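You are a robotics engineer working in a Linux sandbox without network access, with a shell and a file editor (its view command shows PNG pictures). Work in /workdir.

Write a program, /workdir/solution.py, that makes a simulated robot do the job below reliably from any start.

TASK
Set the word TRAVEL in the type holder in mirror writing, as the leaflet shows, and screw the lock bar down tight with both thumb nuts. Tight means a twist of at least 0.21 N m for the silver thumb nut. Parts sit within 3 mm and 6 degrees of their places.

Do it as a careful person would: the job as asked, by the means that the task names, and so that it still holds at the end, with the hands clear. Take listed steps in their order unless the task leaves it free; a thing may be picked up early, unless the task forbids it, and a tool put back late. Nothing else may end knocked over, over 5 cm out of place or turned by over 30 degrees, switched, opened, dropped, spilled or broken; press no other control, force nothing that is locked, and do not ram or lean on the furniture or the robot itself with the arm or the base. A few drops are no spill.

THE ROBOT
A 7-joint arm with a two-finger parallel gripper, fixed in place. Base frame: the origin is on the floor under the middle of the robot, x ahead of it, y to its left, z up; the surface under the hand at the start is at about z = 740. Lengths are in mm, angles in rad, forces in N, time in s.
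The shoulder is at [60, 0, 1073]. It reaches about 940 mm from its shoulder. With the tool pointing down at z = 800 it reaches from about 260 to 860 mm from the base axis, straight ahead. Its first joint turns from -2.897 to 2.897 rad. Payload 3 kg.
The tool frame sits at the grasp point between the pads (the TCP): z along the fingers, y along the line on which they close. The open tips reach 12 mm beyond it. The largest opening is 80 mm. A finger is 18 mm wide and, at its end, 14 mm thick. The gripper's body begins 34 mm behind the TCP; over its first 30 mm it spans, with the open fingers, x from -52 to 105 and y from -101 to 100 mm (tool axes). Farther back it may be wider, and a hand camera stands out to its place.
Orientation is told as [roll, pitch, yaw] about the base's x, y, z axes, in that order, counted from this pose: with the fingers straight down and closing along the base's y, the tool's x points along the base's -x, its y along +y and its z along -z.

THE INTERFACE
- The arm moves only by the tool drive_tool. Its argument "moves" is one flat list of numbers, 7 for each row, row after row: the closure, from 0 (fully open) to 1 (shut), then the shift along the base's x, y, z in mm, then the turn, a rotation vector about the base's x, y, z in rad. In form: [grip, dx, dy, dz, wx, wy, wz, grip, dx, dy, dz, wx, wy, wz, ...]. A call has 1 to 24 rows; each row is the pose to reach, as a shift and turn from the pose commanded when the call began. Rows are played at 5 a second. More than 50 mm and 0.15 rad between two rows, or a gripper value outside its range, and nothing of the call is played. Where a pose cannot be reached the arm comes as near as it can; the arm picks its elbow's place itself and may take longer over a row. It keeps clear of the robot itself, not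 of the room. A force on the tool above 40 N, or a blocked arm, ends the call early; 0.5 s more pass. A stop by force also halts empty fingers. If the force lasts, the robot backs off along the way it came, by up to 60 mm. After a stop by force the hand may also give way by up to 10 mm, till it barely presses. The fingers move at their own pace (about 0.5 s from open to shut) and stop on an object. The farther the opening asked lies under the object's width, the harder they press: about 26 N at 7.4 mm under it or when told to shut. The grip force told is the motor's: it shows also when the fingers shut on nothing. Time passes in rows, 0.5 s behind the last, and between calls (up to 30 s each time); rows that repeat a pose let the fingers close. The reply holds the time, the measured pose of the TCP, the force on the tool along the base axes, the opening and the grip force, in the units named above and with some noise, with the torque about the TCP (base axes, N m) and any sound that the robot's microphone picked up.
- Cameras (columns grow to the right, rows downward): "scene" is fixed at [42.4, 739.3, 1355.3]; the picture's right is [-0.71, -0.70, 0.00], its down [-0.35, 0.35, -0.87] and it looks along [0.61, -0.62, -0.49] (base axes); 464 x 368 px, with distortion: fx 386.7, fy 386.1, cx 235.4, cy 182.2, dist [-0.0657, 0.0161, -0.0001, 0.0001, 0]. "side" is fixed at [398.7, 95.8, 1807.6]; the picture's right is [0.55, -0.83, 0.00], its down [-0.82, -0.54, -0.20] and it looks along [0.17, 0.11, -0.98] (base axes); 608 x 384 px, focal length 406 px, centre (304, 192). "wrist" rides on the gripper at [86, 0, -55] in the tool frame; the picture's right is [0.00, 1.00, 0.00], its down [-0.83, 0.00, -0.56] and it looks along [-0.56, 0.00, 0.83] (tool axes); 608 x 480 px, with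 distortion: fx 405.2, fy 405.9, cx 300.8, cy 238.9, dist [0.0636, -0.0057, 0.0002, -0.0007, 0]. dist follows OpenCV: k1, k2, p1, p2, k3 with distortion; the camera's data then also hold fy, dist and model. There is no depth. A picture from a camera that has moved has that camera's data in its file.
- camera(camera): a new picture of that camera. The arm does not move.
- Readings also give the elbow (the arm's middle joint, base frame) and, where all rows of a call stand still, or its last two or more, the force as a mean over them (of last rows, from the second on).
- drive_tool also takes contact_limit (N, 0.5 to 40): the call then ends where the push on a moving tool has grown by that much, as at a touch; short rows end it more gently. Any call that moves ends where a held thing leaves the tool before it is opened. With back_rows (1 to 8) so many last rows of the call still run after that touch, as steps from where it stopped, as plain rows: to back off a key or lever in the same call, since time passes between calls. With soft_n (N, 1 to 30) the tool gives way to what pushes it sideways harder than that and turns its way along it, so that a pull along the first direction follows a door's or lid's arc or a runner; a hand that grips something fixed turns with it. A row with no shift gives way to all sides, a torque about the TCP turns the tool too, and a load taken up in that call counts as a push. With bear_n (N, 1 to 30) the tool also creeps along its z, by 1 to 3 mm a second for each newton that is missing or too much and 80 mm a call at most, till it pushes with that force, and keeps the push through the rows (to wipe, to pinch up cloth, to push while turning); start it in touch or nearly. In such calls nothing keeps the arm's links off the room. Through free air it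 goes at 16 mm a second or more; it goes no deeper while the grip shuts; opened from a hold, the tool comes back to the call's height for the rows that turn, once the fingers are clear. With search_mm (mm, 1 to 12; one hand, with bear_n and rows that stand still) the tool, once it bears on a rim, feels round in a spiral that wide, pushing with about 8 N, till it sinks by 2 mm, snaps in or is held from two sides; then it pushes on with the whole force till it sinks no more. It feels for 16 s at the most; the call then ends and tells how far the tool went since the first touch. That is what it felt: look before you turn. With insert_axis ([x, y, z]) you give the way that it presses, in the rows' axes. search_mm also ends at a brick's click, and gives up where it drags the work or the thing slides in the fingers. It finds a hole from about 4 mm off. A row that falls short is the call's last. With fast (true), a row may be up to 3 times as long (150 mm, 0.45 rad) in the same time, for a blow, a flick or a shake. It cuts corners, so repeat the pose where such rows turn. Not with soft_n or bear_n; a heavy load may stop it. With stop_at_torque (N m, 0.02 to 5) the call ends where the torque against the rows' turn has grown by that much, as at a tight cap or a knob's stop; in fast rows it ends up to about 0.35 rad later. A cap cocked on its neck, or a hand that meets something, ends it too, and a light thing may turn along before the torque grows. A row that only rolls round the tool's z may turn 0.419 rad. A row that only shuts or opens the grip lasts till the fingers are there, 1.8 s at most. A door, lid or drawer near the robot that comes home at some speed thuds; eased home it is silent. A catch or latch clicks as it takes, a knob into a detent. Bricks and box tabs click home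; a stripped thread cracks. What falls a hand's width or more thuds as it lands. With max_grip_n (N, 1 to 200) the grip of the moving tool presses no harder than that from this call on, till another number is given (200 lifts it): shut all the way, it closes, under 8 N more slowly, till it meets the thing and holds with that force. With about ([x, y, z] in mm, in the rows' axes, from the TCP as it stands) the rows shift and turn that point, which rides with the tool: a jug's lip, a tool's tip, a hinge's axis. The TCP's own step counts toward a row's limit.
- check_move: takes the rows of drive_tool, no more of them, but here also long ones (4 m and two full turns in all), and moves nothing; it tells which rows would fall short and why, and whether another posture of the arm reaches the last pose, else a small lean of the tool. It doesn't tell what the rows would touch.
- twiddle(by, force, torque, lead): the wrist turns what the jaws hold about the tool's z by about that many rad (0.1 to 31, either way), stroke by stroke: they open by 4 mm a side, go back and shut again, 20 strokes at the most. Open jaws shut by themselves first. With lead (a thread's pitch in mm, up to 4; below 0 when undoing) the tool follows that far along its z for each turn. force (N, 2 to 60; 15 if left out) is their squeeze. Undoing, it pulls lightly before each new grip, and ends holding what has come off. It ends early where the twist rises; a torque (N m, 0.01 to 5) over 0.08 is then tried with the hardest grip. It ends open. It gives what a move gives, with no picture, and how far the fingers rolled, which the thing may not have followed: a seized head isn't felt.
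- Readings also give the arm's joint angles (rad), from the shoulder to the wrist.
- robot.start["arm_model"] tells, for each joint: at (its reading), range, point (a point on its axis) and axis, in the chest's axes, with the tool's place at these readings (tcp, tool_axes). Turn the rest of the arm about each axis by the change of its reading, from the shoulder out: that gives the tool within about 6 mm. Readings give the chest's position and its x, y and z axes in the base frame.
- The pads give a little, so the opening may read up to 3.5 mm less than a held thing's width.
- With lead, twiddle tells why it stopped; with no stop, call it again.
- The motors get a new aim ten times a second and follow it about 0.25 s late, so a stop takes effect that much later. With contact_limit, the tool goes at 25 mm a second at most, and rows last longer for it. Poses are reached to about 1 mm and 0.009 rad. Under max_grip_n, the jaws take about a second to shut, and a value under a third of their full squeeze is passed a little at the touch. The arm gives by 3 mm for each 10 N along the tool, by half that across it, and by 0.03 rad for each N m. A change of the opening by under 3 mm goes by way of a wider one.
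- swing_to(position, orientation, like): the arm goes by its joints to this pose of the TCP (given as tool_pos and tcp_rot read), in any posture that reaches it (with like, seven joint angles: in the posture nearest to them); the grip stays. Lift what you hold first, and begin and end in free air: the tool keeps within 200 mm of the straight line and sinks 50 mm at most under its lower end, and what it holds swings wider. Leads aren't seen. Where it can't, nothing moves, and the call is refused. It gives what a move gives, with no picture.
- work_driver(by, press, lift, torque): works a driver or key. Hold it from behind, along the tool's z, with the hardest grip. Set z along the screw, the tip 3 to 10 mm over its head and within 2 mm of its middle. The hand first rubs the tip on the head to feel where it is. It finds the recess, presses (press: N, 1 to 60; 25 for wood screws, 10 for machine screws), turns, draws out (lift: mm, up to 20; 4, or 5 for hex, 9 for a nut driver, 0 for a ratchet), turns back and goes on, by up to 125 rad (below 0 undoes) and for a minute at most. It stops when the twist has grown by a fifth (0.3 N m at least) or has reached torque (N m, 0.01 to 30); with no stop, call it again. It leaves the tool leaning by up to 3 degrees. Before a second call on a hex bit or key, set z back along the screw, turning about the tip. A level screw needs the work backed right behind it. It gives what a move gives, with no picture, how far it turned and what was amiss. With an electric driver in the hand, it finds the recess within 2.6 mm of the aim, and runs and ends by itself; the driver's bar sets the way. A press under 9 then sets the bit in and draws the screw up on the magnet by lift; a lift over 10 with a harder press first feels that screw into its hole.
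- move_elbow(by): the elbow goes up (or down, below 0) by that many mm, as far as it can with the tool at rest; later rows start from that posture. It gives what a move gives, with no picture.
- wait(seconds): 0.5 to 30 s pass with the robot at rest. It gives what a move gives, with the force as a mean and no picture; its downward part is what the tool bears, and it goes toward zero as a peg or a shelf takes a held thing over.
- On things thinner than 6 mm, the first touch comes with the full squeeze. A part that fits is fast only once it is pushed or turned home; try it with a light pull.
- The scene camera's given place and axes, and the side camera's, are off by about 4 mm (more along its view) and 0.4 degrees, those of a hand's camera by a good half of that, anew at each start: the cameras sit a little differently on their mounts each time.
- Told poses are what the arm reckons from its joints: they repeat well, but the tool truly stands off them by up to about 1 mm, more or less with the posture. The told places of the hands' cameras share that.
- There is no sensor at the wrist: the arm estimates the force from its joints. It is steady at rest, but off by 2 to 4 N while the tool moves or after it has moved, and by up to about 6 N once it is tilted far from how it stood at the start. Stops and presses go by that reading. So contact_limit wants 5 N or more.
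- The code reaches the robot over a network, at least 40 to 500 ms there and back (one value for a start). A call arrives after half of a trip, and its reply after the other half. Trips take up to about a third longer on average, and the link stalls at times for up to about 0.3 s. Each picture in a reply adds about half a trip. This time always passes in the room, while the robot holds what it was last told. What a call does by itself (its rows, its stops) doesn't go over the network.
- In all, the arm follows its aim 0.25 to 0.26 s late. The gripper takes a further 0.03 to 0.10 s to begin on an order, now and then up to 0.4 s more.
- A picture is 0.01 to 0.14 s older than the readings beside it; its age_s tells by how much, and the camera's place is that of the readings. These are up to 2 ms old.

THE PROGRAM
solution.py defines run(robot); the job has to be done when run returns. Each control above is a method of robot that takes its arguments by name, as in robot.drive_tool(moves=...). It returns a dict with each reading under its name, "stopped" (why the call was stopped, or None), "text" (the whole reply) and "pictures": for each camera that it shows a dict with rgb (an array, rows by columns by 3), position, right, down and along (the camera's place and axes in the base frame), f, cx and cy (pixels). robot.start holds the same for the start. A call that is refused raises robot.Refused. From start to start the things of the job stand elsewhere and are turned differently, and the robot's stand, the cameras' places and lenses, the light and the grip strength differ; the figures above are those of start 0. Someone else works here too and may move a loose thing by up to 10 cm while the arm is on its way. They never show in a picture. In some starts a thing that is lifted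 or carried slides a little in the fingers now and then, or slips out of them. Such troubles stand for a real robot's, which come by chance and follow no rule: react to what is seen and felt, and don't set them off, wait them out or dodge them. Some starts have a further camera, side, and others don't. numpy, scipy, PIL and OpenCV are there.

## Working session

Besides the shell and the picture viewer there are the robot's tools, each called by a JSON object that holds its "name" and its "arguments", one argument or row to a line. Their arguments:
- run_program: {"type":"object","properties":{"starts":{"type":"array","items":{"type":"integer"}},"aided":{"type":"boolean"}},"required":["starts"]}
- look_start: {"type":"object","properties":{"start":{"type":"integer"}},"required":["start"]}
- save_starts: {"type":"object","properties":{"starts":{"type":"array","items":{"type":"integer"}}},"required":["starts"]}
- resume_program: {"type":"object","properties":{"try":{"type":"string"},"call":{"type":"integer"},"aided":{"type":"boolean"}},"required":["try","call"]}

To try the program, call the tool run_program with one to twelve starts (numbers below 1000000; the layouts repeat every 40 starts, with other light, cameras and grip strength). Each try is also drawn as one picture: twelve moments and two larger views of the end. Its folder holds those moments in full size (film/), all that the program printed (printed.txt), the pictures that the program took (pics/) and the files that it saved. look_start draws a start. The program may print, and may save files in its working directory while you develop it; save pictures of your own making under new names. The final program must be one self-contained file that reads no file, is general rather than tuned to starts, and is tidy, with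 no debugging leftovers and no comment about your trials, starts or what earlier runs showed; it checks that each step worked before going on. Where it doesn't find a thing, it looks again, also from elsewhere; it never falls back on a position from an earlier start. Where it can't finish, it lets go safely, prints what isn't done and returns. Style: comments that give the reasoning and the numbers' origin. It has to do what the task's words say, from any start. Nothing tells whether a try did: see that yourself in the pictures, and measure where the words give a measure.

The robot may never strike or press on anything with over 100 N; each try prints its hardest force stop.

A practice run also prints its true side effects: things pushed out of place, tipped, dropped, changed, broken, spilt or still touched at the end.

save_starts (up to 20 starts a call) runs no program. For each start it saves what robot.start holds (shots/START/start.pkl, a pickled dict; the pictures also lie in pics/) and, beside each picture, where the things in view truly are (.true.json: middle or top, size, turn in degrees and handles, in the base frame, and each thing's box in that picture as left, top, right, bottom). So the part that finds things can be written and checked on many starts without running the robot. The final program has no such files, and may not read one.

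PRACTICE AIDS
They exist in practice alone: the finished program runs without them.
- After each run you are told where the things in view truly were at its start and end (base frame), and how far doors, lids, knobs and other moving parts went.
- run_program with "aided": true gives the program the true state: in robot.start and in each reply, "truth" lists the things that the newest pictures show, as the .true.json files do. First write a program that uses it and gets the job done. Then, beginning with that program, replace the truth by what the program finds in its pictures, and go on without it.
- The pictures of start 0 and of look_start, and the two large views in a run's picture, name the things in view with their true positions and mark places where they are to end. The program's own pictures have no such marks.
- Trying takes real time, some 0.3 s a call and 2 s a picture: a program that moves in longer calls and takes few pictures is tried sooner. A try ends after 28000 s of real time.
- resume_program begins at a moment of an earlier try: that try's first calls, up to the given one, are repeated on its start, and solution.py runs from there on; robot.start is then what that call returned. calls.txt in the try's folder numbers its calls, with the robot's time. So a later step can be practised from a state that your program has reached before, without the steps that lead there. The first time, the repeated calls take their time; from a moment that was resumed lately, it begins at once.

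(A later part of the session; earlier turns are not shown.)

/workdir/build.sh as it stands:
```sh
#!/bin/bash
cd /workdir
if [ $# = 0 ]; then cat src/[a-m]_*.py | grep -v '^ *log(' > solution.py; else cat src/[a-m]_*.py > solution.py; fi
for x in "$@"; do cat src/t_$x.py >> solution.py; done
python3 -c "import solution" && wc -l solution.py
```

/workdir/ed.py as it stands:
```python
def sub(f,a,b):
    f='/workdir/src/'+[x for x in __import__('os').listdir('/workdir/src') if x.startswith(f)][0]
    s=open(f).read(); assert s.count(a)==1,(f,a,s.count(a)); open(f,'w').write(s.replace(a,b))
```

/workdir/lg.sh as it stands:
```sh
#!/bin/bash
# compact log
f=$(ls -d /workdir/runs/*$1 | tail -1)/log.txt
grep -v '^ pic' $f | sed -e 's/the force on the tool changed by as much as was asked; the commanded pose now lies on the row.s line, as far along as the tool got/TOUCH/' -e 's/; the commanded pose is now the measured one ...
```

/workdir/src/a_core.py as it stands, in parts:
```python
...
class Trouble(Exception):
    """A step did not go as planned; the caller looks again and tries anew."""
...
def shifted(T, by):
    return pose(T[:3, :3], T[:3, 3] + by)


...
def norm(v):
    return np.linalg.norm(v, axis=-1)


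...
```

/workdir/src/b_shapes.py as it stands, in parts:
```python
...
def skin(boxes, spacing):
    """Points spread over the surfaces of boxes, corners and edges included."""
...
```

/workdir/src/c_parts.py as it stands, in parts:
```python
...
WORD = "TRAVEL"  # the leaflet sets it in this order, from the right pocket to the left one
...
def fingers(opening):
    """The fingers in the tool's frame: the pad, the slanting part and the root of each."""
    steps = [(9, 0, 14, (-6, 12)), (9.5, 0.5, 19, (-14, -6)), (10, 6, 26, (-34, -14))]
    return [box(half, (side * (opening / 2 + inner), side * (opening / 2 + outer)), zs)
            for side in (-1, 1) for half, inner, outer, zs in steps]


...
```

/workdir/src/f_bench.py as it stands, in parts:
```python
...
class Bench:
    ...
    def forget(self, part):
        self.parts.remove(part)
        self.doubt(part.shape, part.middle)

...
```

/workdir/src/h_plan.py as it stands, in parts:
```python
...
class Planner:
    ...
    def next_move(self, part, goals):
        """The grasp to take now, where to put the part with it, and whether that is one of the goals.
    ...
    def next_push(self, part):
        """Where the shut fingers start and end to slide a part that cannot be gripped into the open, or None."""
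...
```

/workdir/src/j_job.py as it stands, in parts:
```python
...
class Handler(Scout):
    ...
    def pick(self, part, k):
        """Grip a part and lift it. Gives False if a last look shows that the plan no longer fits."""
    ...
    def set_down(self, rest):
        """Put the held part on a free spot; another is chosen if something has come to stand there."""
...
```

```bash
cd /workdir && ./lg.sh 035_start52 420 | grep -v "stroke\|update\|inspect" | grep -B8 -A4 -m1 "stops so far"; cat src/g_arm.py
```

```text
 in_place type R [ 0.179 0.03 0.289 0.003 -0.002 -0.016] 0.87 ('R', np.float64(1.8195202296796023))
==== bring bar
plan 0.1s bar@[824. 71.1 764.1] t0 y-90 s0.0 k 1040 final at [ 0. 0. 10.5] lean 0->0 cost 0.6 [686.018 0.945 -1.479]
hold [ 0.075 -0.17 0.168 0.001 -0.001 -0.001] 0.74 opening 33.3
holder [ 0.757 0.119 0.516 -0. 0. -0.002] 0.92
 off [ 0.064 0.019 0.318 0. -0.001 0.009]
 #216 drive_tool {'contact_limit': 5} | stopped in row 7: TOUCH | time: 372.2 ; tool_pos: [714.4, 70.4, 810.9] ; ft_force: [1.6, 0.2, -1.4] ; torque: [0.05, 0.15, -0.1] ; gripper_width: 33.3 ; grasp_force: 39.9
 down [ -0.219 -0.033 -21.082 0.002 0.002 0.007]
 #217 drive_tool {'bear_n': 8, 'search_mm': 3, 'insert_axis': [0, 0, -1]} | stopped in row 5: the force on the tool passed its limit at 40 N (the readings are from after the stop) | time: 374.2 ; tool_pos: [714.2, 69.9, 791.8] ; ft_force: [0.1, 0.2, -2.3] ; mean force: [0.79, 0.24, -1.1] ; torque: [0.13, -0.03, -0.16] ; gripper_width: 33.3 ; grasp_force: 40.2 ; stops so far: 1, the hardest at 40 N
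 search [ 0.267 0.213 -1.982 0.002 0.002 0.005]
holder [-0.582 0.295 -0.466 -0. 0. -0.002] 0.92
 in_place the bar [ 0.377 0.086 -0.188 -0. 0.003 -0.004] 0.99 
==== bring nut


# ---------------------------------------------------------------- the arm

# Link lengths, from the joints' axes in the arm's model.
UPPER_ARM, FOREARM, FOREARM_KINK, WRIST_BACK, WRIST_ASIDE = 326.6, 392.8, 0.21, 207.0, 88.0
WIDE_OPEN = 80.0


class Arm:
    """Moves the tool and keeps its last readings."""

    def __init__(self, robot):
        self.robot = robot
        model = robot.start["arm_model"]
        self.shoulder = np.add(robot.start["chest position"], model["point"][0])
        self.roll_range = np.array(model["range"][6])
        self.note(robot.start)
        self.closure = float(np.clip(1 - self.opening / WIDE_OPEN, 0, 1))

    def note(self, reply):
        self.T = pose(Rotation.from_euler("xyz", reply["tcp_rot"]).as_matrix() @ DOWN, reply["tool_pos"])
        self.opening, self.grip = reply["gripper_width"], reply["grasp_force"]
        return reply

    def outward(self, position, z):
        """The way from the shoulder to the wrist's end, split into its parts along and across the tool."""
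        way = position - WRIST_BACK * z - self.shoulder
        along = (way * z).sum(-1)
        return along, way - along[..., None] * z

    def posture(self, poses):
        """The span from shoulder to wrist and the last two joints' angles, with the elbow up."""
        x, y, z, position = np.moveaxis(poses[..., :3, :], -1, 0)
        along, out = self.outward(position, z)
        across = norm(out) - WRIST_ASIDE
        span = np.hypot(along, across)
        corner = np.arccos(np.clip((FOREARM ** 2 + span ** 2 - UPPER_ARM ** 2) / (2 * FOREARM * span), -1, 1))
        roll = wrapped(np.arctan2((out * y).sum(-1), -(out * x).sum(-1)), self.roll_range.mean())
        return span, np.arctan2(across, along) - corner - FOREARM_KINK, roll

    def strain(self, poses):
        """A cost that grows toward the arm's limits and with the tool's lean; infinite beyond them."""
        span, bend, roll = self.posture(poses)
        spare = np.ptp(self.roll_range) / 2 - abs(roll - self.roll_range.mean())
        lean = np.arccos(np.clip(-poses[..., 2, 2], -1, 1))
        cost = (6 * ramp(span, 685, 715) ** 2 + 2 * ramp(-bend, -0.35, -0.1) + 2 * ramp(-spare, -0.45, -0.2)
                + (lean / (45 * DEG)) ** 2 + 4 * ramp(lean, 55 * DEG, 68 * DEG))
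        return np.where((span > 280) & (span < 715) & (bend > 0.1) & (spare > 0.2) & (lean < 68 * DEG), cost, np.inf)

    def line(self, A, B, step=35.0):
        """Rows from A to B. The roll goes the way round that the last joint's range allows."""
        first, last = self.posture(np.array([A, B]))[2]
        distance, angle = apart(A, B)
        count = int(max(distance / step, max(angle, abs(last - first) + distance / 600) / 0.1)) + 1
        poses = []
        for share in np.arange(1, count + 1) / count:
            z, position = (A + share * (B - A))[:3, 2:].T
            z, roll = unit(z), first + share * (last - first)
            out = unit(self.outward(position, z)[1])
            x = -np.cos(roll) * out - np.sin(roll) * np.cross(z, out)
            poses.append(pose(np.c_[x, np.cross(z, x), z], position))
        return poses

    def drive(self, poses, **options):
        """Play poses as rows. Gives the reason if the robot stopped early."""
        start = self.T
        for k in range(0, len(poses), 24):
            rows = [np.r_[self.closure, T[:3, 3] - start[:3, 3], turn_vector(T[:3, :3] @ start[:3, :3].T)]
                    for T in poses[k:k + 24]]
            stopped = self.note(self.robot.drive_tool(moves=np.ravel(rows).tolist(), **options))["stopped"]
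            if stopped:
                return stopped
            start = poses[k + len(rows) - 1]
        return None

    def move(self, T, step=35.0, **options):
        return self.drive(self.line(self.T, T, step), **options)

    def ease(self, T, step=10.0, **options):
        """Go to a pose's height and roll, but only half way across: joint friction makes small steps overshoot."""
        aim = nudged(self.T, offset(self.T, T) * (0.5, 0.5, 0.5, 0.5, 0.5, 1))
        aim[2, 3] = T[2, 3]
        return self.move(aim, step, **options)

    def open_to(self, opening, **options):
        self.closure = float(np.clip(1 - opening / WIDE_OPEN, 0, 1))
        self.drive([self.T] * 2, **options)

    def put_down(self):
        """The last resort for letting go: sink till something bears the load, open a little and rise."""
        self.move(shifted(self.T, (BENCH_Z - self.T[2, 3]) * Z), 2, contact_limit=6)
        self.open_to(self.opening + 8)
        self.move(shifted(self.T, 80 * Z), 10)

    def rest(self):
        return self.note(self.robot.wait(seconds=0.5))
```

```bash
cd /workdir && cat > q.py <<'E'
from ed import sub
sub('j_','''    def push(self, part):
        """Slide a part that cannot be gripped where it lies into the open."""
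        arm, ends = self.arm, self.planner.next_push(part)
        if ends is None:
            self.bench.forget(part)  # it may have been misjudged
            raise Trouble(f"there is no way to grip {part}")
        start, end = ends
''','''    def make_room(self, part):
        """Free a part that cannot be gripped: set a neighbour aside, or else slide one of them into the open."""
        near = [other for other in self.bench.parts
                if other is not part and other.wanted and norm(other.middle - part.middle) < FINGER_ROOM]
        for other in near:
            move = self.planner.next_move(other, [])
            if move is not None:
                k, rest, _ = move
                return self.set_down(rest) if self.pick(other, k) else None
        for other in [part] + near:
            ends = self.planner.next_push(other)
            if ends is not None:
                return self.push(other, *ends)
        self.bench.forget(part)  # it may have been misjudged
        raise Trouble(f"there is no way to grip {part}")

    def push(self, part, start, end):
        """Slide a part with the shut fingers."""
        arm = self.arm
''')
sub('j_','''EMPTY = 2.0  # an opening under which nothing is held: the bar's thickness less the pads' give
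''','''EMPTY = 2.0  # an opening under which nothing is held: the bar's thickness less the pads' give
FINGER_ROOM = 60.0  # parts whose middles are farther apart leave room for a finger, however they lie
''')
sub('k_','return self.push(part)','return self.make_room(part)')
sub('f_','''    def twin_nearest(self, T):''','''    @property
    def wanted(self):
        """Whether it is a small part that has yet to go on the holder, so that it is free to be moved."""
        return self.place is None and (self.fallen or self.read and self.name in (*WORD, "nut"))

    def twin_nearest(self, T):''')
sub('h_','''            behind = part.middle + way * (((points - part.middle) @ way).min() - 4)''','''            behind = part.middle + way * (((points - part.middle) @ way).min() - run_up)''')
sub('h_','''        tips, least, ends = skin(fingers(0)[::3], np.inf), np.inf, None''','''        tips, run_up, least, ends = skin(fingers(0)[::3], np.inf), 4.0, np.inf, None''')
sub('h_','''                    least, ends = cost, (start, tools[-1])''','''                    least, ends = cost, (start, shifted(tools[-1], run_up * way))''')
E
python q.py; cat src/t_dev.py | head -70; ./build.sh dev; grep -n "push\|#2[0-9][0-9] " runs/035_start79/log.txt | cut -c1-150 | head; cat mkstate.py; cat src/t_x1.py
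```

```text
import pickle, time, traceback, zlib
np.set_printoptions(precision=3, suppress=True, linewidth=200)
_L = {}
def log(*a):
    print(*a, file=_L['f'], flush=True)
def _desc(p): return f"{p.name}@{p.middle.round(1)} t{tilt(p.T)/DEG:.0f} y{heading(p.T)/DEG:.0f} s{p.sharpness:.1f}"
class _Robot:
    def __init__(s, r):
        s._r = r; s.start = r.start; s.Refused = r.Refused; s.n = 0
        if 'scene' not in r.start['pictures']:
            a = Arm(r); a.move(shifted(a.T, (1000 - a.T[2, 3]) * Z))
            s.start = {**r.start, **a.rest(), 'pictures': {c: r.camera(camera=c)['pictures'][c] for c in ('scene', 'wrist')}}
    def __getattr__(s, name):
        def call(**kw):
            s.n += 1
            d = getattr(s._r, name)(**kw)
            k = {a: b for a, b in kw.items() if a != 'moves'}
            if name == 'twiddle' or 'bear_n' in kw or d['stopped']:
                log(f'  #{s.n}', name, k, '|', d['stopped'], '|', ' ; '.join(l for l in d['text'].split('\n') if not l.startswith(('chest', 'elbow', 'joint', 'tcp_rot', 'stopped'))))
            if 'joint angles' in d: print(s.n, name, k, d['time'], d['tool_pos'], d['tcp_rot'], d['ft_force'], d['torque'], d['gripper_width'], d['grasp_force'], d['joint angles'], d['elbow'], file=_L['c'], flush=True)
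            if name == 'camera': _L['pic'] = d
            return d
        return call
def _wrap(cls, name, after=None, before=None):
    f = getattr(cls, name)
    def g(self, *a, **k):
        if before: before(self, *a, **k)
        t = time.process_time()
        try: r = f(self, *a, **k)
        except Trouble as e:
            if not getattr(e, 'logged', 0): log('TROUBLE in', name, e); e.logged = 1
            raise
        if after: after(self, r, time.process_time() - t, *a, **k)
        return r
    setattr(cls, name, g)
def _pic(self, v, t):
    v.n = _L['n']; _L['n'] += 1
    p = dict(_L['pic']['pictures']['wrist']); p['rgb'] = cv2.imencode('.png', np.asarray(p['rgb']))[1]
    b = self.bench
    st = b and dict(board=b.board, holder=b.holder, leaflet=b.leaflet, doubts=[([TYPE, NUT, BAR].index(s), d) for s, d in b.doubts], parts=[([TYPE, NUT, BAR].index(q.shape), {k: x for k, x in vars(q).items() if k not in ('shape', 'views')}) for q in b.parts])
    pickle.dump(dict(pic=p, T=self.arm.T, opening=self.arm.opening, corr=self.correction, truth=_L['pic'].get('truth'), bench=st, held=self.held and ([TYPE, NUT, BAR].index(self.held.shape), self.held.name, self.hold)), _L['v']); _L['v'].flush()
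    log(f' pic {v.n} #{self.robot.n}')
_wrap(Scout, 'picture', _pic)
def _upd0(self, *a, **k): _L['was'] = {id(p): (p, _desc(p)) for p in self.parts}
def _upd(self, r, t, views, *a, **k):
    was = _L['was']
    log(f' update {[v.n for v in views]} {t:.1f}s', [('' if id(p) in was else '+') + _desc(p) for p in self.parts if was.get(id(p), (0, 0))[1] != _desc(p)], ['-' + d for p, d in was.values() if p not in self.parts], 'doubts', [('TNB'[[TYPE, NUT, BAR].index(s)], *d.round().astype(int).tolist()) for s, d in self.doubts])
_wrap(Bench, 'update', _upd, _upd0)
def _nm(self, r, t, part, *a):
    if r is None: log('plan NONE', _desc(part)); return
    G = GRASPS[part.shape].poses[r[0]]; T = part.T @ G
    log(f'plan {t:.1f}s', _desc(part), 'k', r[0], 'final' if r[2] else f'REST {r[1][:3, 3].round()} t{tilt(r[1])/DEG:.0f}', 'at', G[:3, 3], 'lean %.0f->%.0f' % (180 - tilt(T) / DEG, 180 - tilt(r[1] @ G) / DEG), 'cost %.1f' % self.grasp_costs(part, part.T)[r[0]], np.array(self.arm.posture(T)))
_wrap(Planner, 'next_move', _nm)
for _n in ('survey', 'inspect'): _wrap(Scout, _n, None, lambda self, *a, _n=_n, **k: log(_n))
for _n in ('travel', 'look', 'locate'): _wrap(Scout, _n)
_wrap(Scout, 'find_bench', lambda self, r, t: log('corr', offset(np.eye(4), self.correction), 'holder', self.bench.holder[:3, 3], heading(self.bench.holder) / DEG))
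_wrap(Job, 'bring', None, lambda self, name, *a: log('==== bring', name))
_run = run
def run(robot):
    _L.update(f=open('log.txt', 'w'), c=open('moves.txt', 'w'), v=open('views.pkl', 'wb'), n=0)
    try: _run(_Robot(robot))
    except Exception:
        log(traceback.format_exc()); print(traceback.format_exc()[-400:])
    log('END cpu', time.process_time())
2153 solution.py
108:push [ 434.102 -149.581  756.62 ] [ 453.44  -154.681  756.62 ]
118:push [ 446.758 -158.145  756.62 ] [ 466.758 -158.104  756.62 ]
119:  #241 drive_tool {'contact_limit': 9} | stopped in row 4: the force on the tool changed by as much as was asked; the commanded pose now lies on t
# mkstate.py RUN PIC -> src/t_state.py : Job starts with that run's bench model (for resume tests)
from lib import *
import base64
r=recs(sys.argv[1])[int(sys.argv[2])]
open('src/t_state.py','w').write('''

import base64
_S = pickle.loads(base64.b64decode(%r))
def _fb(self):
    s = _S['bench']; b = self.bench = Bench(s['board']); b.holder = s['holder']; b.leaflet = s['leaflet']
    SH = [TYPE, NUT, BAR]; b.doubts = [(SH[k], d) for k, d in s['doubts']]
    for k, d in s['parts']:
        p = Part(SH[k], d['T']); vars(p).update(d); b.parts.append(p)
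    self.correction = _S['corr']; self.planner = Planner(self.arm, b)
    self.survey = lambda **k: self.__dict__.pop('survey')
Scout.find_bench = _fb
''' % base64.b64encode(pickle.dumps(dict(bench=r['bench'],corr=r['corr']))))


def _w(self):
    self.find_bench(); self.survey()
    log(self.confirm(self.bench.of(BAR)))
    self.bring("bar", pose(None, HOLDER_TOP * Z))
Job.work = _w
```

```bash
cd /workdir && grep "^ pic 7[345] " runs/035_start79/log.txt; python mkstate.py 035_start79 74; ./build.sh dev state; sed -n 250,258p runs/035_start79/calls.txt | cut -c1-140
```

```text
 pic 73 #254
 pic 74 #257
 pic 75 #262
2165 solution.py
250 431.9 s wait
251 432.0 s camera
252 435.9 s drive_tool
253 436.9 s wait
254 437.0 s camera
255 441.1 s drive_tool
256 442.2 s wait
257 442.2 s camera
258 453.2 s wait
```

{"name": "resume_program", "arguments": {
  "try": "035_start79",
  "call": 257,
  "aided": true
}}

```text
start 79: the program ran to its end; ended at 1783 s after 865 calls; force stops 0; side effects: none; picture: runs/036_start79/film.png
truly, at the start (base frame, mm): brass letter v type middle [541.0, -42.0, 769.0], turned -137.0 degrees; brass letter e type middle [755.0, 213.0, 769.0], turned 17.0 degrees; brass letter t type middle [731.0, 345.0, 769.0], turned 161.0 degrees; brass letter a type middle [772.0, 23.0, 769.0], turned 150.0 degrees; brass letter l type middle [475.0, -133.0, 750.0], turned 95.0 degrees; brass letter r type middle [471.0, -155.0, 750.0], turned -15.0 degrees; lock bar middle [725.0, 70.0, 765.0], turned -90.0 degrees; silver thumb nut middle [679.0, 110.0, 757.0], turned 1.0 degrees; silver thumb nut middle [781.0, -180.0, 757.0], turned 38.0 degrees; type holder middle [615.0, 70.0, 776.0], turned -90.0 degrees; green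 project board middle [655.0, 70.0, 751.0], turned -90.0 degrees; brass letter f type middle [655.0, -120.0, 769.0], turned -90.0 degrees; brass letter k type middle [585.0, 320.0, 769.0], turned -90.0 degrees
truly, at the end (base frame, mm): brass letter v type middle [615.0, 82.0, 783.0], turned -90.0 degrees; brass letter e type middle [615.0, 106.0, 783.0], turned -90.0 degrees; brass letter t type middle [615.0, 9.0, 783.0], turned -90.0 degrees; brass letter a type middle [615.0, 57.0, 783.0], turned -90.0 degrees; brass letter l type middle [614.0, 131.0, 783.0], turned -90.0 degrees; brass letter r type middle [615.0, 33.0, 783.0], turned -90.0 degrees; lock bar middle [614.0, 69.0, 783.0], turned -90.0 degrees; silver thumb nut middle [614.0, -30.0, 793.0], turned 9.0 degrees; silver thumb nut middle [614.0, 170.0, 793.0], turned -34.0 degrees; type holder middle [614.0, 70.0, 776.0], turned -90.0 degrees; green project board middle [655.0, 70.0, 751.0], turned -90.0 degrees; brass letter f type middle [655.0, -120.0, 769.0], turned -90.0 degrees; brass letter k type middle [585.0, 320.0, 769.0], turned -90.0 degrees; journal title leaflet middle [920.0, 88.0, 873.0], turned -87.0 degrees
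A thumb nut is down on the bar and bears a twist of 0.28 N m.
A thumb nut is down on the bar and bears a twist of 0.28 N m.
TRAVEL is set, and both thumb nuts hold the lock bar down tight.
```

```bash
cd /workdir && ./lg.sh 036_start79 150 | grep "plan\|mishap\|====\|push" | head -24; ./build.sh dev
```

```text
==== bring R
plan NONE R@[ 494.6 -157.6 749.3] t91 y-47 s1.4
plan 13.3s L@[ 475.3 -132.9 748.5] t96 y97 s1.3 k 1629 REST [ 588. -221. 761.] t95 at [ -0. -10. 33.] lean 2->3 cost 2.4 [352.955 0.156 -0.42 ]
plan 12.9s R@[ 494.3 -157.4 749.4] t93 y-18 s1.4 k 1203 REST [465. 386. 751.] t93 at [-10. 0. 33.] lean 5->5 cost 0.4 [390.428 0.325 -0.129]
plan 4.5s R@[473.4 370. 749.2] t92 y103 s1.4 k 1139 REST [474. 374. 742.] t11 at [-10. 0. 33.] lean 25->56 cost 1.0 [469.872 0.331 -1.651]
plan 4.2s L@[ 605.5 -229.1 758.9] t96 y-117 s1.4 k 592 REST [ 582. -233. 752.] t11 at [ -0. -10. 33.] lean 43->42 cost 2.1 [689.386 1.71 0.065]
plan 4.2s L@[ 605.7 -229.7 759.2] t95 y-119 s1.4 k 1549 REST [ 582. -233. 752.] t11 at [ -0. -10. 33.] lean 35->49 cost 1.4 [658.21 1.463 -3.047]
plan 4.5s R@[473.7 369.8 749.7] t92 y104 s1.4 k 166 REST [471. 372. 742.] t11 at [-10. 0. 33.] lean 40->42 cost 1.3 [477.303 0.397 1.337]
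plan 0.1s R@[470.5 372.4 758.8] t0 y-30 s2.1 k 1064 final at [ 0. 0. 32.5] lean 0->0 cost 0.1 [475.566 0.414 -1.887]
==== bring A
plan 0.1s A@[772.4 24.1 768.9] t0 y150 s2.1 k 1064 final at [ 0. 0. 32.5] lean 0->0 cost 0.1 [630.144 0.772 0.564]
==== bring V
plan 0.0s V@[540.5 -41.5 769. ] t0 y-137 s2.0 k 1071 final at [ 0. 0. 32.5] lean 7->7 cost 0.1 [420.072 0.443 -0.789]
==== bring E
plan 0.1s E@[755.3 214.2 768.8] t0 y19 s1.6 k 1071 final at [ 0. 0. 32.5] lean 7->7 cost 0.1 [620.849 0.595 -3.179]
==== bring L
plan 0.1s L@[ 581.9 -235.9 769.2] t0 y-31 s2.2 k 1064 final at [ 0. 0. 32.5] lean 0->0 cost 0.1 [491.73 0.467 -3.022]
==== bring bar
plan 0.1s bar@[725.2 70.9 764.7] t0 y-90 s0.0 k 1040 final at [ 0. 0. 10.5] lean 0->0 cost 0.7 [588.389 0.65 -1.467]
==== bring nut
plan 0.5s nut@[679.7 110.2 757.5] t0 y-105 s0.0 k 672 final at [ 0. 0. 14.5] lean 0->0 cost 0.8 [550.653 0.551 0.433]
==== bring nut
plan 0.5s nut@[ 781.3 -178.9 756.6] t0 y-99 s0.0 k 1248 final at [ 0. 0. 14.5] lean 0->0 cost 1.6 [662.892 0.845 -1.664]
2153 solution.py
```

{"name": "run_program", "arguments": {
  "starts": [119,159,80,82,84,85,91,103,109,110,111,116],
  "aided": true
}}

```text
start 119: the program ran to its end; ended at 1707 s after 923 calls; force stops 0; side effects: none; picture: runs/037_start119/film.png
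truly, at the start (base frame, mm): brass letter v type middle [541.0, -42.0, 769.0], turned -137.0 degrees; brass letter e type middle [755.0, 213.0, 769.0], turned 17.0 degrees; brass letter t type middle [731.0, 345.0, 769.0], turned 161.0 degrees; brass letter a type middle [772.0, 23.0, 769.0], turned 150.0 degrees; brass letter l type middle [475.0, -133.0, 750.0], turned 95.0 degrees; brass letter r type middle [471.0, -155.0, 750.0], turned -15.0 degrees; lock bar middle [725.0, 70.0, 765.0], turned -90.0 degrees; silver thumb nut middle [679.0, 110.0, 757.0], turned 1.0 degrees; silver thumb nut middle [781.0, -180.0, 757.0], turned 38.0 degrees; brass letter f type middle [655.0, -120.0, 769.0], turned -90.0 degrees; type holder middle [615.0, 70.0, 776.0], turned -90.0 degrees; green project board middle [655.0, 70.0, 751.0], turned -90.0 degrees
truly, at the end (base frame, mm): brass letter v type middle [617.0, 82.0, 783.0], turned -90.0 degrees; brass letter e type middle [617.0, 107.0, 783.0], turned -90.0 degrees; brass letter t type middle [617.0, 9.0, 783.0], turned -90.0 degrees; brass letter a type middle [617.0, 58.0, 783.0], turned -91.0 degrees; brass letter l type middle [617.0, 131.0, 783.0], turned -90.0 degrees; brass letter r type middle [617.0, 33.0, 783.0], turned -90.0 degrees; lock bar middle [617.0, 70.0, 783.0], turned -90.0 degrees; silver thumb nut middle [616.0, -30.0, 793.0], turned 5.0 degrees; silver thumb nut middle [617.0, 170.0, 793.0], turned 28.0 degrees; type holder middle [617.0, 70.0, 776.0], turned -90.0 degrees; green project board middle [657.0, 70.0, 751.0], turned -90.0 degrees; brass letter f type middle [657.0, -120.0, 769.0], turned -90.0 degrees; brass letter k type middle [587.0, 320.0, 769.0], turned -90.0 degrees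; journal title leaflet middle [920.0, 88.0, 873.0], turned -87.0 degrees
A thumb nut is down on the bar and bears a twist of 0.28 N m.
A thumb nut is down on the bar and bears a twist of 0.28 N m.
TRAVEL is set, and both thumb nuts hold the lock bar down tight.

start 159: the program ran to its end; ended at 1694 s after 1045 calls; force stops 0; side effects: none; picture: runs/037_start159/film.png
truly, at the start (base frame, mm): brass letter v type middle [541.0, -42.0, 769.0], turned -137.0 degrees; brass letter e type middle [755.0, 213.0, 769.0], turned 17.0 degrees; brass letter t type middle [731.0, 345.0, 769.0], turned 161.0 degrees; brass letter a type middle [772.0, 23.0, 769.0], turned 150.0 degrees; brass letter l type middle [475.0, -133.0, 750.0], turned 95.0 degrees; brass letter r type middle [471.0, -155.0, 750.0], turned -15.0 degrees; lock bar middle [725.0, 70.0, 765.0], turned -90.0 degrees; silver thumb nut middle [679.0, 110.0, 757.0], turned 1.0 degrees; silver thumb nut middle [781.0, -180.0, 757.0], turned 38.0 degrees; brass letter f type middle [655.0, -120.0, 769.0], turned -90.0 degrees; type holder middle [615.0, 70.0, 776.0], turned -90.0 degrees; green project board middle [655.0, 70.0, 751.0], turned -90.0 degrees
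truly, at the end (base frame, mm): brass letter v type middle [614.0, 82.0, 783.0], turned -90.0 degrees; brass letter e type middle [615.0, 106.0, 783.0], turned -90.0 degrees; brass letter t type middle [614.0, 8.0, 783.0], turned -90.0 degrees; brass letter a type middle [614.0, 57.0, 783.0], turned -91.0 degrees; brass letter l type middle [615.0, 131.0, 783.0], turned -90.0 degrees; brass letter r type middle [614.0, 33.0, 783.0], turned -91.0 degrees; lock bar middle [614.0, 69.0, 783.0], turned -90.0 degrees; silver thumb nut middle [614.0, -30.0, 793.0], turned 12.0 degrees; silver thumb nut middle [615.0, 170.0, 793.0], turned -29.0 degrees; type holder middle [614.0, 70.0, 776.0], turned -90.0 degrees; green project board middle [655.0, 70.0, 751.0], turned -90.0 degrees; brass letter f type middle [655.0, -120.0, 769.0], turned -90.0 degrees; brass letter k type middle [585.0, 320.0, 769.0], turned -90.0 degrees; journal title leaflet middle [920.0, 88.0, 873.0], turned -87.0 degrees
A thumb nut is down on the bar and bears a twist of 0.25 N m.
A thumb nut is down on the bar and bears a twist of 0.25 N m.
TRAVEL is set, and both thumb nuts hold the lock bar down tight.

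start 80: the program ran to its end; ended at 1598 s after 848 calls; force stops 0; side effects: none; picture: runs/037_start80/film.png
truly, at the start (base frame, mm): brass letter v type middle [478.0, 125.0, 750.0], turned 176.0 degrees; brass letter e type middle [794.0, 444.0, 769.0], turned -8.0 degrees; brass letter t type middle [710.0, 503.0, 769.0], turned -132.0 degrees; brass letter a type middle [792.0, 250.0, 769.0], turned -177.0 degrees; brass letter l type middle [710.0, -46.0, 769.0], turned -63.0 degrees; brass letter r type middle [754.0, 71.0, 769.0], turned -175.0 degrees; lock bar middle [725.0, 220.0, 765.0], turned -90.0 degrees; silver thumb nut middle [716.0, 372.0, 757.0], turned 150.0 degrees; silver thumb nut middle [786.0, -2.0, 757.0], turned -172.0 degrees; pink t-shirt middle [438.0, -474.0, 763.0], its own corners (two of the hem, then the upper outer ends) [[494.0, -523.0, 775.0], [342.0, -525.0, 742.0], [424.0, -379.0, 741.0], [513.0, -506.0, 767.0]], the middle of its top edge [505.0, -520.0, 742.0], 25% lying open
truly, at the end (base frame, mm): brass letter v type middle [616.0, 233.0, 783.0], turned -91.0 degrees; brass letter e type middle [616.0, 257.0, 783.0], turned -90.0 degrees; brass letter t type middle [616.0, 159.0, 783.0], turned -90.0 degrees; brass letter a type middle [616.0, 208.0, 783.0], turned -90.0 degrees; brass letter l type middle [616.0, 281.0, 783.0], turned -90.0 degrees; brass letter r type middle [616.0, 184.0, 783.0], turned -91.0 degrees; lock bar middle [616.0, 220.0, 783.0], turned -90.0 degrees; silver thumb nut middle [616.0, 120.0, 793.0], turned 125.0 degrees; silver thumb nut middle [616.0, 320.0, 793.0], turned -173.0 degrees; type holder middle [616.0, 220.0, 776.0], turned -90.0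 degrees; green project board middle [656.0, 221.0, 751.0], turned -90.0 degrees; brass letter f type middle [656.0, 31.0, 769.0], turned -90.0 degrees; brass letter k type middle [586.0, 470.0, 769.0], turned -90.0 degrees; journal title leaflet middle [917.0, 186.0, 873.0], turned -90.0 degrees
A thumb nut is down on the bar and bears a twist of 0.28 N m.
A thumb nut is down on the bar and bears a twist of 0.28 N m.
TRAVEL is set, and both thumb nuts hold the lock bar down tight.

start 82: the program ran to its end; ended at 1191 s after 586 calls; force stops 0; side effects: none; picture: runs/037_start82/film.png
truly, at the start (base frame, mm): brass letter v type middle [696.0, 487.0, 750.0], turned 93.0 degrees; brass letter e type middle [822.0, 35.0, 769.0], turned -9.0 degrees; brass letter t type middle [787.0, 309.0, 769.0], turned -15.0 degrees; brass letter a type middle [542.0, -70.0, 759.0], turned -8.0 degrees; brass letter l type middle [863.0, -57.0, 758.0], turned -91.0 degrees; brass letter r type middle [841.0, -20.0, 769.0], turned -137.0 degrees; lock bar middle [775.0, 120.0, 765.0], turned -90.0 degrees; silver thumb nut middle [583.0, 66.0, 757.0], turned -98.0 degrees; silver thumb nut middle [633.0, -112.0, 757.0], turned 140.0 degrees; brass letter f type middle [705.0, -70.0, 769.0], turned -90.0 degrees; type holder middle [665.0, 120.0, 776.0], turned -90.0 degrees
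truly, at the end (base frame, mm): brass letter v type middle [524.0, 283.0, 750.0], turned -61.0 degrees; brass letter e type middle [822.0, 35.0, 769.0], turned -9.0 degrees; brass letter t type middle [665.0, 59.0, 783.0], turned -90.0 degrees; brass letter a type middle [665.0, 108.0, 783.0], turned -90.0 degrees; brass letter l type middle [505.0, 404.0, 750.0], turned -180.0 degrees; brass letter r type middle [665.0, 83.0, 783.0], turned -89.0 degrees; lock bar middle [775.0, 120.0, 765.0], turned -90.0 degrees; silver thumb nut middle [583.0, 66.0, 757.0], turned -98.0 degrees; silver thumb nut middle [633.0, -112.0, 757.0], turned 140.0 degrees; brass letter k type middle [635.0, 370.0, 769.0], turned -90.0 degrees; type holder middle [665.0, 120.0, 776.0], turned -90.0 degrees; green project board middle [705.0, 120.0, 751.0], turned -90.0 degrees; brass letter f type middle [705.0, -70.0, 769.0], turned -90.0 degrees
Stopped, since the hand did not get there (stopped in row 1: the held thing left the tool; the commanded pose is now the measured one). Not done: type V, type E, type L, the lock bar, 2 of the thumb nuts.

start 84: the program ran to its end; ended at 1610 s after 908 calls; force stops 0; side effects: none; picture: runs/037_start84/film.png
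truly, at the start (base frame, mm): brass letter v type middle [531.0, 206.0, 750.0], turned -20.0 degrees; brass letter e type middle [812.0, 288.0, 769.0], turned 138.0 degrees; brass letter t type middle [733.0, 105.0, 769.0], turned -177.0 degrees; brass letter a type middle [576.0, 99.0, 769.0], turned 113.0 degrees; brass letter l type middle [652.0, -361.0, 750.0], turned 89.0 degrees; brass letter r type middle [605.0, -309.0, 769.0], turned 61.0 degrees; lock bar middle [775.0, 20.0, 765.0], turned -90.0 degrees; silver thumb nut middle [558.0, 11.0, 752.0], turned 144.0 degrees; silver thumb nut middle [652.0, -283.0, 757.0], turned 9.0 degrees; type holder middle [665.0, 20.0, 776.0], turned -90.0 degrees; green project board middle [705.0, 20.0, 751.0], turned -90.0 degrees; brass letter f type middle [705.0, -170.0, 769.0], turned -90.0 degrees
truly, at the end (base frame, mm): brass letter v type middle [667.0, 33.0, 783.0], turned -90.0 degrees; brass letter e type middle [667.0, 58.0, 783.0], turned -90.0 degrees; brass letter t type middle [667.0, -41.0, 783.0], turned -90.0 degrees; brass letter a type middle [666.0, 8.0, 783.0], turned -90.0 degrees; brass letter l type middle [666.0, 81.0, 783.0], turned -90.0 degrees; brass letter r type middle [666.0, -16.0, 783.0], turned -90.0 degrees; lock bar middle [666.0, 21.0, 783.0], turned -90.0 degrees; silver thumb nut middle [666.0, 121.0, 793.0], turned -177.0 degrees; silver thumb nut middle [666.0, -79.0, 793.0], turned 31.0 degrees; type holder middle [666.0, 21.0, 776.0], turned -90.0 degrees; green project board middle [706.0, 20.0, 751.0], turned -90.0 degrees; brass letter f type middle [706.0, -170.0, 769.0], turned -90.0 degrees; brass letter k type middle [636.0, 270.0, 769.0], turned -90.0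 degrees; journal title leaflet middle [975.0, 43.0, 873.0], turned -88.0 degrees
A thumb nut is down on the bar and bears a twist of 0.28 N m.
A thumb nut is down on the bar and bears a twist of 0.28 N m.
TRAVEL is set, and both thumb nuts hold the lock bar down tight.

start 85: the program ran to its end; ended at 1708 s after 1017 calls; force stops 0; side effects: none; picture: runs/037_start85/film.png
truly, at the start (base frame, mm): brass letter v type middle [814.0, 350.0, 758.0], turned 90.0 degrees; brass letter e type middle [605.0, 455.0, 769.0], turned 176.0 degrees; brass letter t type middle [709.0, 481.0, 769.0], turned 96.0 degrees; brass letter a type middle [497.0, -44.0, 759.0], turned -33.0 degrees; brass letter l type middle [529.0, -121.0, 769.0], turned -127.0 degrees; brass letter r type middle [475.0, 110.0, 750.0], turned -10.0 degrees; lock bar middle [725.0, 170.0, 765.0], turned -90.0 degrees; silver thumb nut middle [503.0, 279.0, 749.0], turned -116.0 degrees; silver thumb nut middle [790.0, 174.0, 757.0], turned -20.0 degrees; brass letter k type middle [585.0, 420.0, 769.0], turned -90.0 degrees
truly, at the end (base frame, mm): brass letter v type middle [616.0, 183.0, 783.0], turned -90.0 degrees; brass letter e type middle [616.0, 207.0, 783.0], turned -90.0 degrees; brass letter t type middle [616.0, 109.0, 783.0], turned -90.0 degrees; brass letter a type middle [616.0, 159.0, 783.0], turned -90.0 degrees; brass letter l type middle [616.0, 232.0, 783.0], turned -90.0 degrees; brass letter r type middle [616.0, 134.0, 783.0], turned -90.0 degrees; lock bar middle [616.0, 171.0, 783.0], turned -90.0 degrees; silver thumb nut middle [617.0, 271.0, 793.0], turned -87.0 degrees; silver thumb nut middle [616.0, 71.0, 793.0], turned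 -37.0 degrees; type holder middle [616.0, 171.0, 776.0], turned -90.0 degrees; green project board middle [657.0, 171.0, 751.0], turned -90.0 degrees; brass letter f type middle [657.0, -19.0, 769.0], turned -90.0 degrees; brass letter k type middle [587.0, 421.0, 769.0], turned -90.0 degrees; journal title leaflet middle [920.0, 170.0, 873.0], turned -90.0 degrees
A thumb nut is down on the bar and bears a twist of 0.28 N m.
A thumb nut is down on the bar and bears a twist of 0.28 N m.
TRAVEL is set, and both thumb nuts hold the lock bar down tight.

start 91: the program ran to its end; ended at 1280 s after 819 calls; force stops 0; side effects: none; picture: runs/037_start91/film.png
truly, at the start (base frame, mm): brass letter v type middle [519.0, 287.0, 769.0], turned -29.0 degrees; brass letter e type middle [670.0, 378.0, 769.0], turned 22.0 degrees; brass letter t type middle [814.0, 134.0, 758.0], turned -78.0 degrees; brass letter a type middle [698.0, -182.0, 769.0], turned -130.0 degrees; brass letter l type middle [759.0, -150.0, 769.0], turned -160.0 degrees; brass letter r type middle [503.0, -213.0, 759.0], turned -7.0 degrees; lock bar middle [725.0, 70.0, 765.0], turned -90.0 degrees; silver thumb nut middle [641.0, 233.0, 757.0], turned -79.0 degrees; silver thumb nut middle [496.0, -135.0, 747.0], turned -162.0 degrees; type holder middle [615.0, 70.0, 776.0], turned -90.0 degrees; green project board middle [655.0, 70.0, 751.0], turned -90.0 degrees; brass letter f type middle [655.0, -120.0, 769.0], turned -90.0 degrees; brass letter k type middle [585.0, 320.0, 769.0], turned -90.0 degrees
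truly, at the end (base frame, mm): brass letter v type middle [615.0, 82.0, 783.0], turned -90.0 degrees; brass letter e type middle [615.0, 106.0, 783.0], turned -90.0 degrees; brass letter t type middle [615.0, 9.0, 783.0], turned -90.0 degrees; brass letter a type middle [615.0, 58.0, 783.0], turned -90.0 degrees; brass letter l type middle [614.0, 131.0, 783.0], turned -90.0 degrees; brass letter r type middle [615.0, 34.0, 783.0], turned -90.0 degrees; lock bar middle [614.0, 70.0, 783.0], turned -90.0 degrees; silver thumb nut middle [614.0, 170.0, 793.0], turned -153.0 degrees; silver thumb nut middle [615.0, -30.0, 793.0], turned -178.0 degrees; type holder middle [615.0, 70.0, 776.0], turned -90.0 degrees; green project board middle [656.0, 70.0, 751.0], turned -90.0 degrees; brass letter f type middle [656.0, -120.0, 769.0], turned -90.0 degrees; brass letter k type middle [586.0, 320.0, 769.0], turned -90.0 degrees; journal title leaflet middle [924.0, 75.0, 873.0], turned -90.0 degrees
A thumb nut is down on the bar and bears a twist of 0.28 N m.
A thumb nut is down on the bar and bears a twist of 0.28 N m.
TRAVEL is set, and both thumb nuts hold the lock bar down tight.

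start 103: the program ran to its end; ended at 1267 s after 781 calls; force stops 1, the hardest at 40 N; side effects: none; picture: runs/037_start103/film.png
truly, at the start (base frame, mm): brass letter v type middle [723.0, 417.0, 769.0], turned 165.0 degrees; brass letter e type middle [502.0, 391.0, 759.0], turned 103.0 degrees; brass letter t type middle [583.0, 372.0, 769.0], turned 54.0 degrees; brass letter a type middle [485.0, 146.0, 759.0], turned 77.0 degrees; brass letter l type middle [486.0, 207.0, 759.0], turned -85.0 degrees; brass letter r type middle [531.0, 70.0, 769.0], turned -152.0 degrees; lock bar middle [725.0, 220.0, 765.0], turned -90.0 degrees; silver thumb nut middle [732.0, 499.0, 757.0], turned 73.0 degrees; silver thumb nut middle [705.0, 10.0, 757.0], turned 178.0 degrees; type holder middle [615.0, 220.0, 776.0], turned -90.0 degrees; brass letter f type middle [655.0, 30.0, 769.0], turned -90.0 degrees; green project board middle [655.0, 220.0, 751.0], turned -90.0 degrees
truly, at the end (base frame, mm): brass letter v type middle [615.0, 232.0, 783.0], turned -90.0 degrees; brass letter e type middle [615.0, 257.0, 783.0], turned -90.0 degrees; brass letter t type middle [615.0, 159.0, 783.0], turned -90.0 degrees; brass letter a type middle [615.0, 208.0, 783.0], turned -90.0 degrees; brass letter l type middle [615.0, 281.0, 783.0], turned -90.0 degrees; brass letter r type middle [615.0, 183.0, 783.0], turned -90.0 degrees; lock bar middle [615.0, 220.0, 783.0], turned -90.0 degrees; silver thumb nut middle [615.0, 320.0, 793.0], turned 111.0 degrees; silver thumb nut middle [615.0, 120.0, 793.0], turned -172.0 degrees; type holder middle [615.0, 220.0, 776.0], turned -90.0 degrees; green project board middle [655.0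, 220.0, 751.0], turned -90.0 degrees; brass letter f type middle [655.0, 30.0, 769.0], turned -90.0 degrees; brass letter k type middle [585.0, 470.0, 769.0], turned -90.0 degrees; journal title leaflet middle [915.0, 210.0, 873.0], turned -90.0 degrees
A thumb nut is down on the bar and bears a twist of 0.28 N m.
A thumb nut is down on the bar and bears a twist of 0.28 N m.
TRAVEL is set, and both thumb nuts hold the lock bar down tight.

start 109: the program ran to its end; ended at 1228 s after 764 calls; force stops 0; side effects: none; picture: runs/037_start109/film.png
truly, at the start (base frame, mm): brass letter v type middle [614.0, 328.0, 769.0], turned 63.0 degrees; brass letter e type middle [533.0, 27.0, 769.0], turned -138.0 degrees; brass letter t type middle [782.0, 282.0, 769.0], turned 11.0 degrees; brass letter a type middle [710.0, -208.0, 769.0], turned -98.0 degrees; brass letter l type middle [530.0, -26.0, 769.0], turned -5.0 degrees; brass letter r type middle [679.0, 92.0, 769.0], turned -147.0 degrees; lock bar middle [725.0, 20.0, 765.0], turned -90.0 degrees; silver thumb nut middle [789.0, 177.0, 757.0], turned 153.0 degrees; silver thumb nut middle [773.0, -129.0, 757.0], turned -99.0 degrees; brass letter f type middle [655.0, -170.0, 769.0], turned -90.0 degrees
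truly, at the end (base frame, mm): brass letter v type middle [614.0, 32.0, 783.0], turned -90.0 degrees; brass letter e type middle [614.0, 56.0, 783.0], turned -90.0 degrees; brass letter t type middle [614.0, -41.0, 783.0], turned -90.0 degrees; brass letter a type middle [614.0, 8.0, 783.0], turned -91.0 degrees; brass letter l type middle [614.0, 81.0, 783.0], turned -90.0 degrees; brass letter r type middle [614.0, -17.0, 783.0], turned -91.0 degrees; lock bar middle [614.0, 21.0, 783.0], turned -90.0 degrees; silver thumb nut middle [613.0, -80.0, 793.0], turned 146.0 degrees; silver thumb nut middle [614.0, 120.0, 793.0], turned -83.0 degrees; type holder middle [614.0, 20.0, 776.0], turned -90.0 degrees; green project board middle [654.0, 20.0, 751.0], turned -90.0 degrees; brass letter f type middle [654.0, -170.0, 769.0], turned -90.0 degrees; brass letter k type middle [585.0, 270.0, 769.0], turned -90.0 degrees; journal title leaflet middle [920.0, 20.0, 873.0], turned -90.0 degrees
A thumb nut is down on the bar and bears a twist of 0.25 N m.
A thumb nut is down on the bar and bears a twist of 0.28 N m.
TRAVEL is set, and both thumb nuts hold the lock bar down tight.

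start 110: the program ran to its end; ended at 1188 s after 748 calls; force stops 0; side effects: none; picture: runs/037_start110/film.png
truly, at the start (base frame, mm): brass letter v type middle [781.0, 288.0, 769.0], turned -121.0 degrees; brass letter e type middle [571.0, 308.0, 769.0], turned 68.0 degrees; brass letter t type middle [732.0, 214.0, 769.0], turned -109.0 degrees; brass letter a type middle [730.0, -172.0, 769.0], turned 7.0 degrees; brass letter l type middle [537.0, -102.0, 759.0], turned 158.0 degrees; brass letter r type middle [832.0, 144.0, 769.0], turned -139.0 degrees; lock bar middle [775.0, 120.0, 765.0], turned -90.0 degrees; silver thumb nut middle [586.0, 83.0, 757.0], turned 52.0 degrees; silver thumb nut middle [839.0, 34.0, 757.0], turned -63.0 degrees; brass letter f type middle [705.0, -70.0, 769.0], turned -90.0 degrees; type holder middle [665.0, 120.0, 776.0], turned -90.0 degrees
truly, at the end (base frame, mm): brass letter v type middle [664.0, 133.0, 783.0], turned -90.0 degrees; brass letter e type middle [664.0, 157.0, 783.0], turned -90.0 degrees; brass letter t type middle [664.0, 59.0, 783.0], turned -90.0 degrees; brass letter a type middle [664.0, 108.0, 783.0], turned -91.0 degrees; brass letter l type middle [664.0, 181.0, 783.0], turned -90.0 degrees; brass letter r type middle [664.0, 84.0, 783.0], turned -90.0 degrees; lock bar middle [664.0, 119.0, 783.0], turned -90.0 degrees; silver thumb nut middle [664.0, 20.0, 793.0], turned 26.0 degrees; silver thumb nut middle [664.0, 220.0, 793.0], turned -68.0 degrees; type holder middle [664.0, 120.0, 776.0], turned -90.0 degrees; green project board middle [705.0, 120.0, 751.0], turned -90.0 degrees; brass letter f type middle [705.0, -70.0, 769.0], turned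 -90.0 degrees; brass letter k type middle [635.0, 370.0, 769.0], turned -90.0 degrees; journal title leaflet middle [973.0, 163.0, 873.0], turned -89.0 degrees
A thumb nut is down on the bar and bears a twist of 0.28 N m.
A thumb nut is down on the bar and bears a twist of 0.25 N m.
TRAVEL is set, and both thumb nuts hold the lock bar down tight.

start 111: the program ran to its end; ended at 1346 s after 783 calls; force stops 0; side effects: none; picture: runs/037_start111/film.png
truly, at the start (base frame, mm): brass letter v type middle [599.0, 376.0, 769.0], turned 73.0 degrees; brass letter e type middle [574.0, 272.0, 769.0], turned 69.0 degrees; brass letter t type middle [517.0, 272.0, 769.0], turned -94.0 degrees; brass letter a type middle [530.0, 93.0, 769.0], turned 163.0 degrees; brass letter l type middle [616.0, -209.0, 769.0], turned -95.0 degrees; brass letter r type middle [578.0, -201.0, 769.0], turned 36.0 degrees; lock bar middle [725.0, 70.0, 765.0], turned -90.0 degrees; silver thumb nut middle [783.0, 345.0, 757.0], turned 144.0 degrees; silver thumb nut middle [538.0, -71.0, 757.0], turned 29.0 degrees; brass letter f type middle [655.0, -120.0, 769.0], turned -90.0 degrees
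truly, at the end (base frame, mm): brass letter v type middle [615.0, 83.0, 783.0], turned -90.0 degrees; brass letter e type middle [615.0, 108.0, 783.0], turned -90.0 degrees; brass letter t type middle [616.0, 10.0, 783.0], turned -90.0 degrees; brass letter a type middle [616.0, 59.0, 783.0], turned -90.0 degrees; brass letter l type middle [615.0, 132.0, 783.0], turned -90.0 degrees; brass letter r type middle [616.0, 34.0, 783.0], turned -90.0 degrees; lock bar middle [615.0, 70.0, 783.0], turned -90.0 degrees; silver thumb nut middle [615.0, 171.0, 793.0], turned -85.0 degrees; silver thumb nut middle [616.0, -29.0, 793.0], turned 10.0 degrees; type holder middle [616.0, 71.0, 776.0], turned -90.0 degrees; green project board middle [655.0, 70.0, 751.0], turned -90.0 degrees; brass letter f type middle [655.0, -120.0, 769.0], turned -90.0 degrees; brass letter k type middle [585.0, 320.0, 769.0], turned -90.0 degrees; journal title leaflet middle [920.0, 92.0, 873.0], turned -89.0 degrees
A thumb nut is down on the bar and bears a twist of 0.28 N m.
A thumb nut is down on the bar and bears a twist of 0.28 N m.
TRAVEL is set, and both thumb nuts hold the lock bar down tight.

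start 116: the program ran to its end; ended at 1294 s after 815 calls; force stops 0; side effects: none; picture: runs/037_start116/film.png
truly, at the start (base frame, mm): brass letter v type middle [558.0, 472.0, 769.0], turned 135.0 degrees; brass letter e type middle [486.0, 84.0, 759.0], turned -132.0 degrees; brass letter t type middle [535.0, 411.0, 769.0], turned -52.0 degrees; brass letter a type middle [775.0, 82.0, 769.0], turned 125.0 degrees; brass letter l type middle [547.0, 111.0, 769.0], turned -87.0 degrees; brass letter r type middle [775.0, 3.0, 769.0], turned -13.0 degrees; lock bar middle [725.0, 170.0, 765.0], turned -90.0 degrees; silver thumb nut middle [792.0, 332.0, 757.0], turned -175.0 degrees; silver thumb nut middle [793.0, 135.0, 757.0], turned -106.0 degrees; brass letter f type middle [655.0, -20.0, 769.0], turned -90.0 degrees; type holder middle [615.0, 170.0, 776.0], turned -90.0 degrees
truly, at the end (base frame, mm): brass letter v type middle [613.0, 182.0, 783.0], turned -90.0 degrees; brass letter e type middle [613.0, 206.0, 783.0], turned -90.0 degrees; brass letter t type middle [613.0, 108.0, 783.0], turned -90.0 degrees; brass letter a type middle [613.0, 158.0, 783.0], turned -90.0 degrees; brass letter l type middle [613.0, 231.0, 783.0], turned -90.0 degrees; brass letter r type middle [613.0, 133.0, 783.0], turned -90.0 degrees; lock bar middle [613.0, 169.0, 783.0], turned -90.0 degrees; silver thumb nut middle [613.0, 270.0, 793.0], turned -70.0 degrees; silver thumb nut middle [613.0, 70.0, 793.0], turned -137.0 degrees; type holder middle [613.0, 170.0, 776.0], turned -90.0 degrees; green project board middle [655.0, 170.0, 751.0], turned -90.0 degrees; brass letter f type middle [655.0, -20.0, 769.0], turned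 -90.0 degrees; brass letter k type middle [585.0, 420.0, 769.0], turned -90.0 degrees; journal title leaflet middle [920.0, 170.0, 873.0], turned -90.0 degrees
A thumb nut is down on the bar and bears a twist of 0.28 N m.
A thumb nut is down on the bar and bears a twist of 0.28 N m.
TRAVEL is set, and both thumb nuts hold the lock bar down tight.
```

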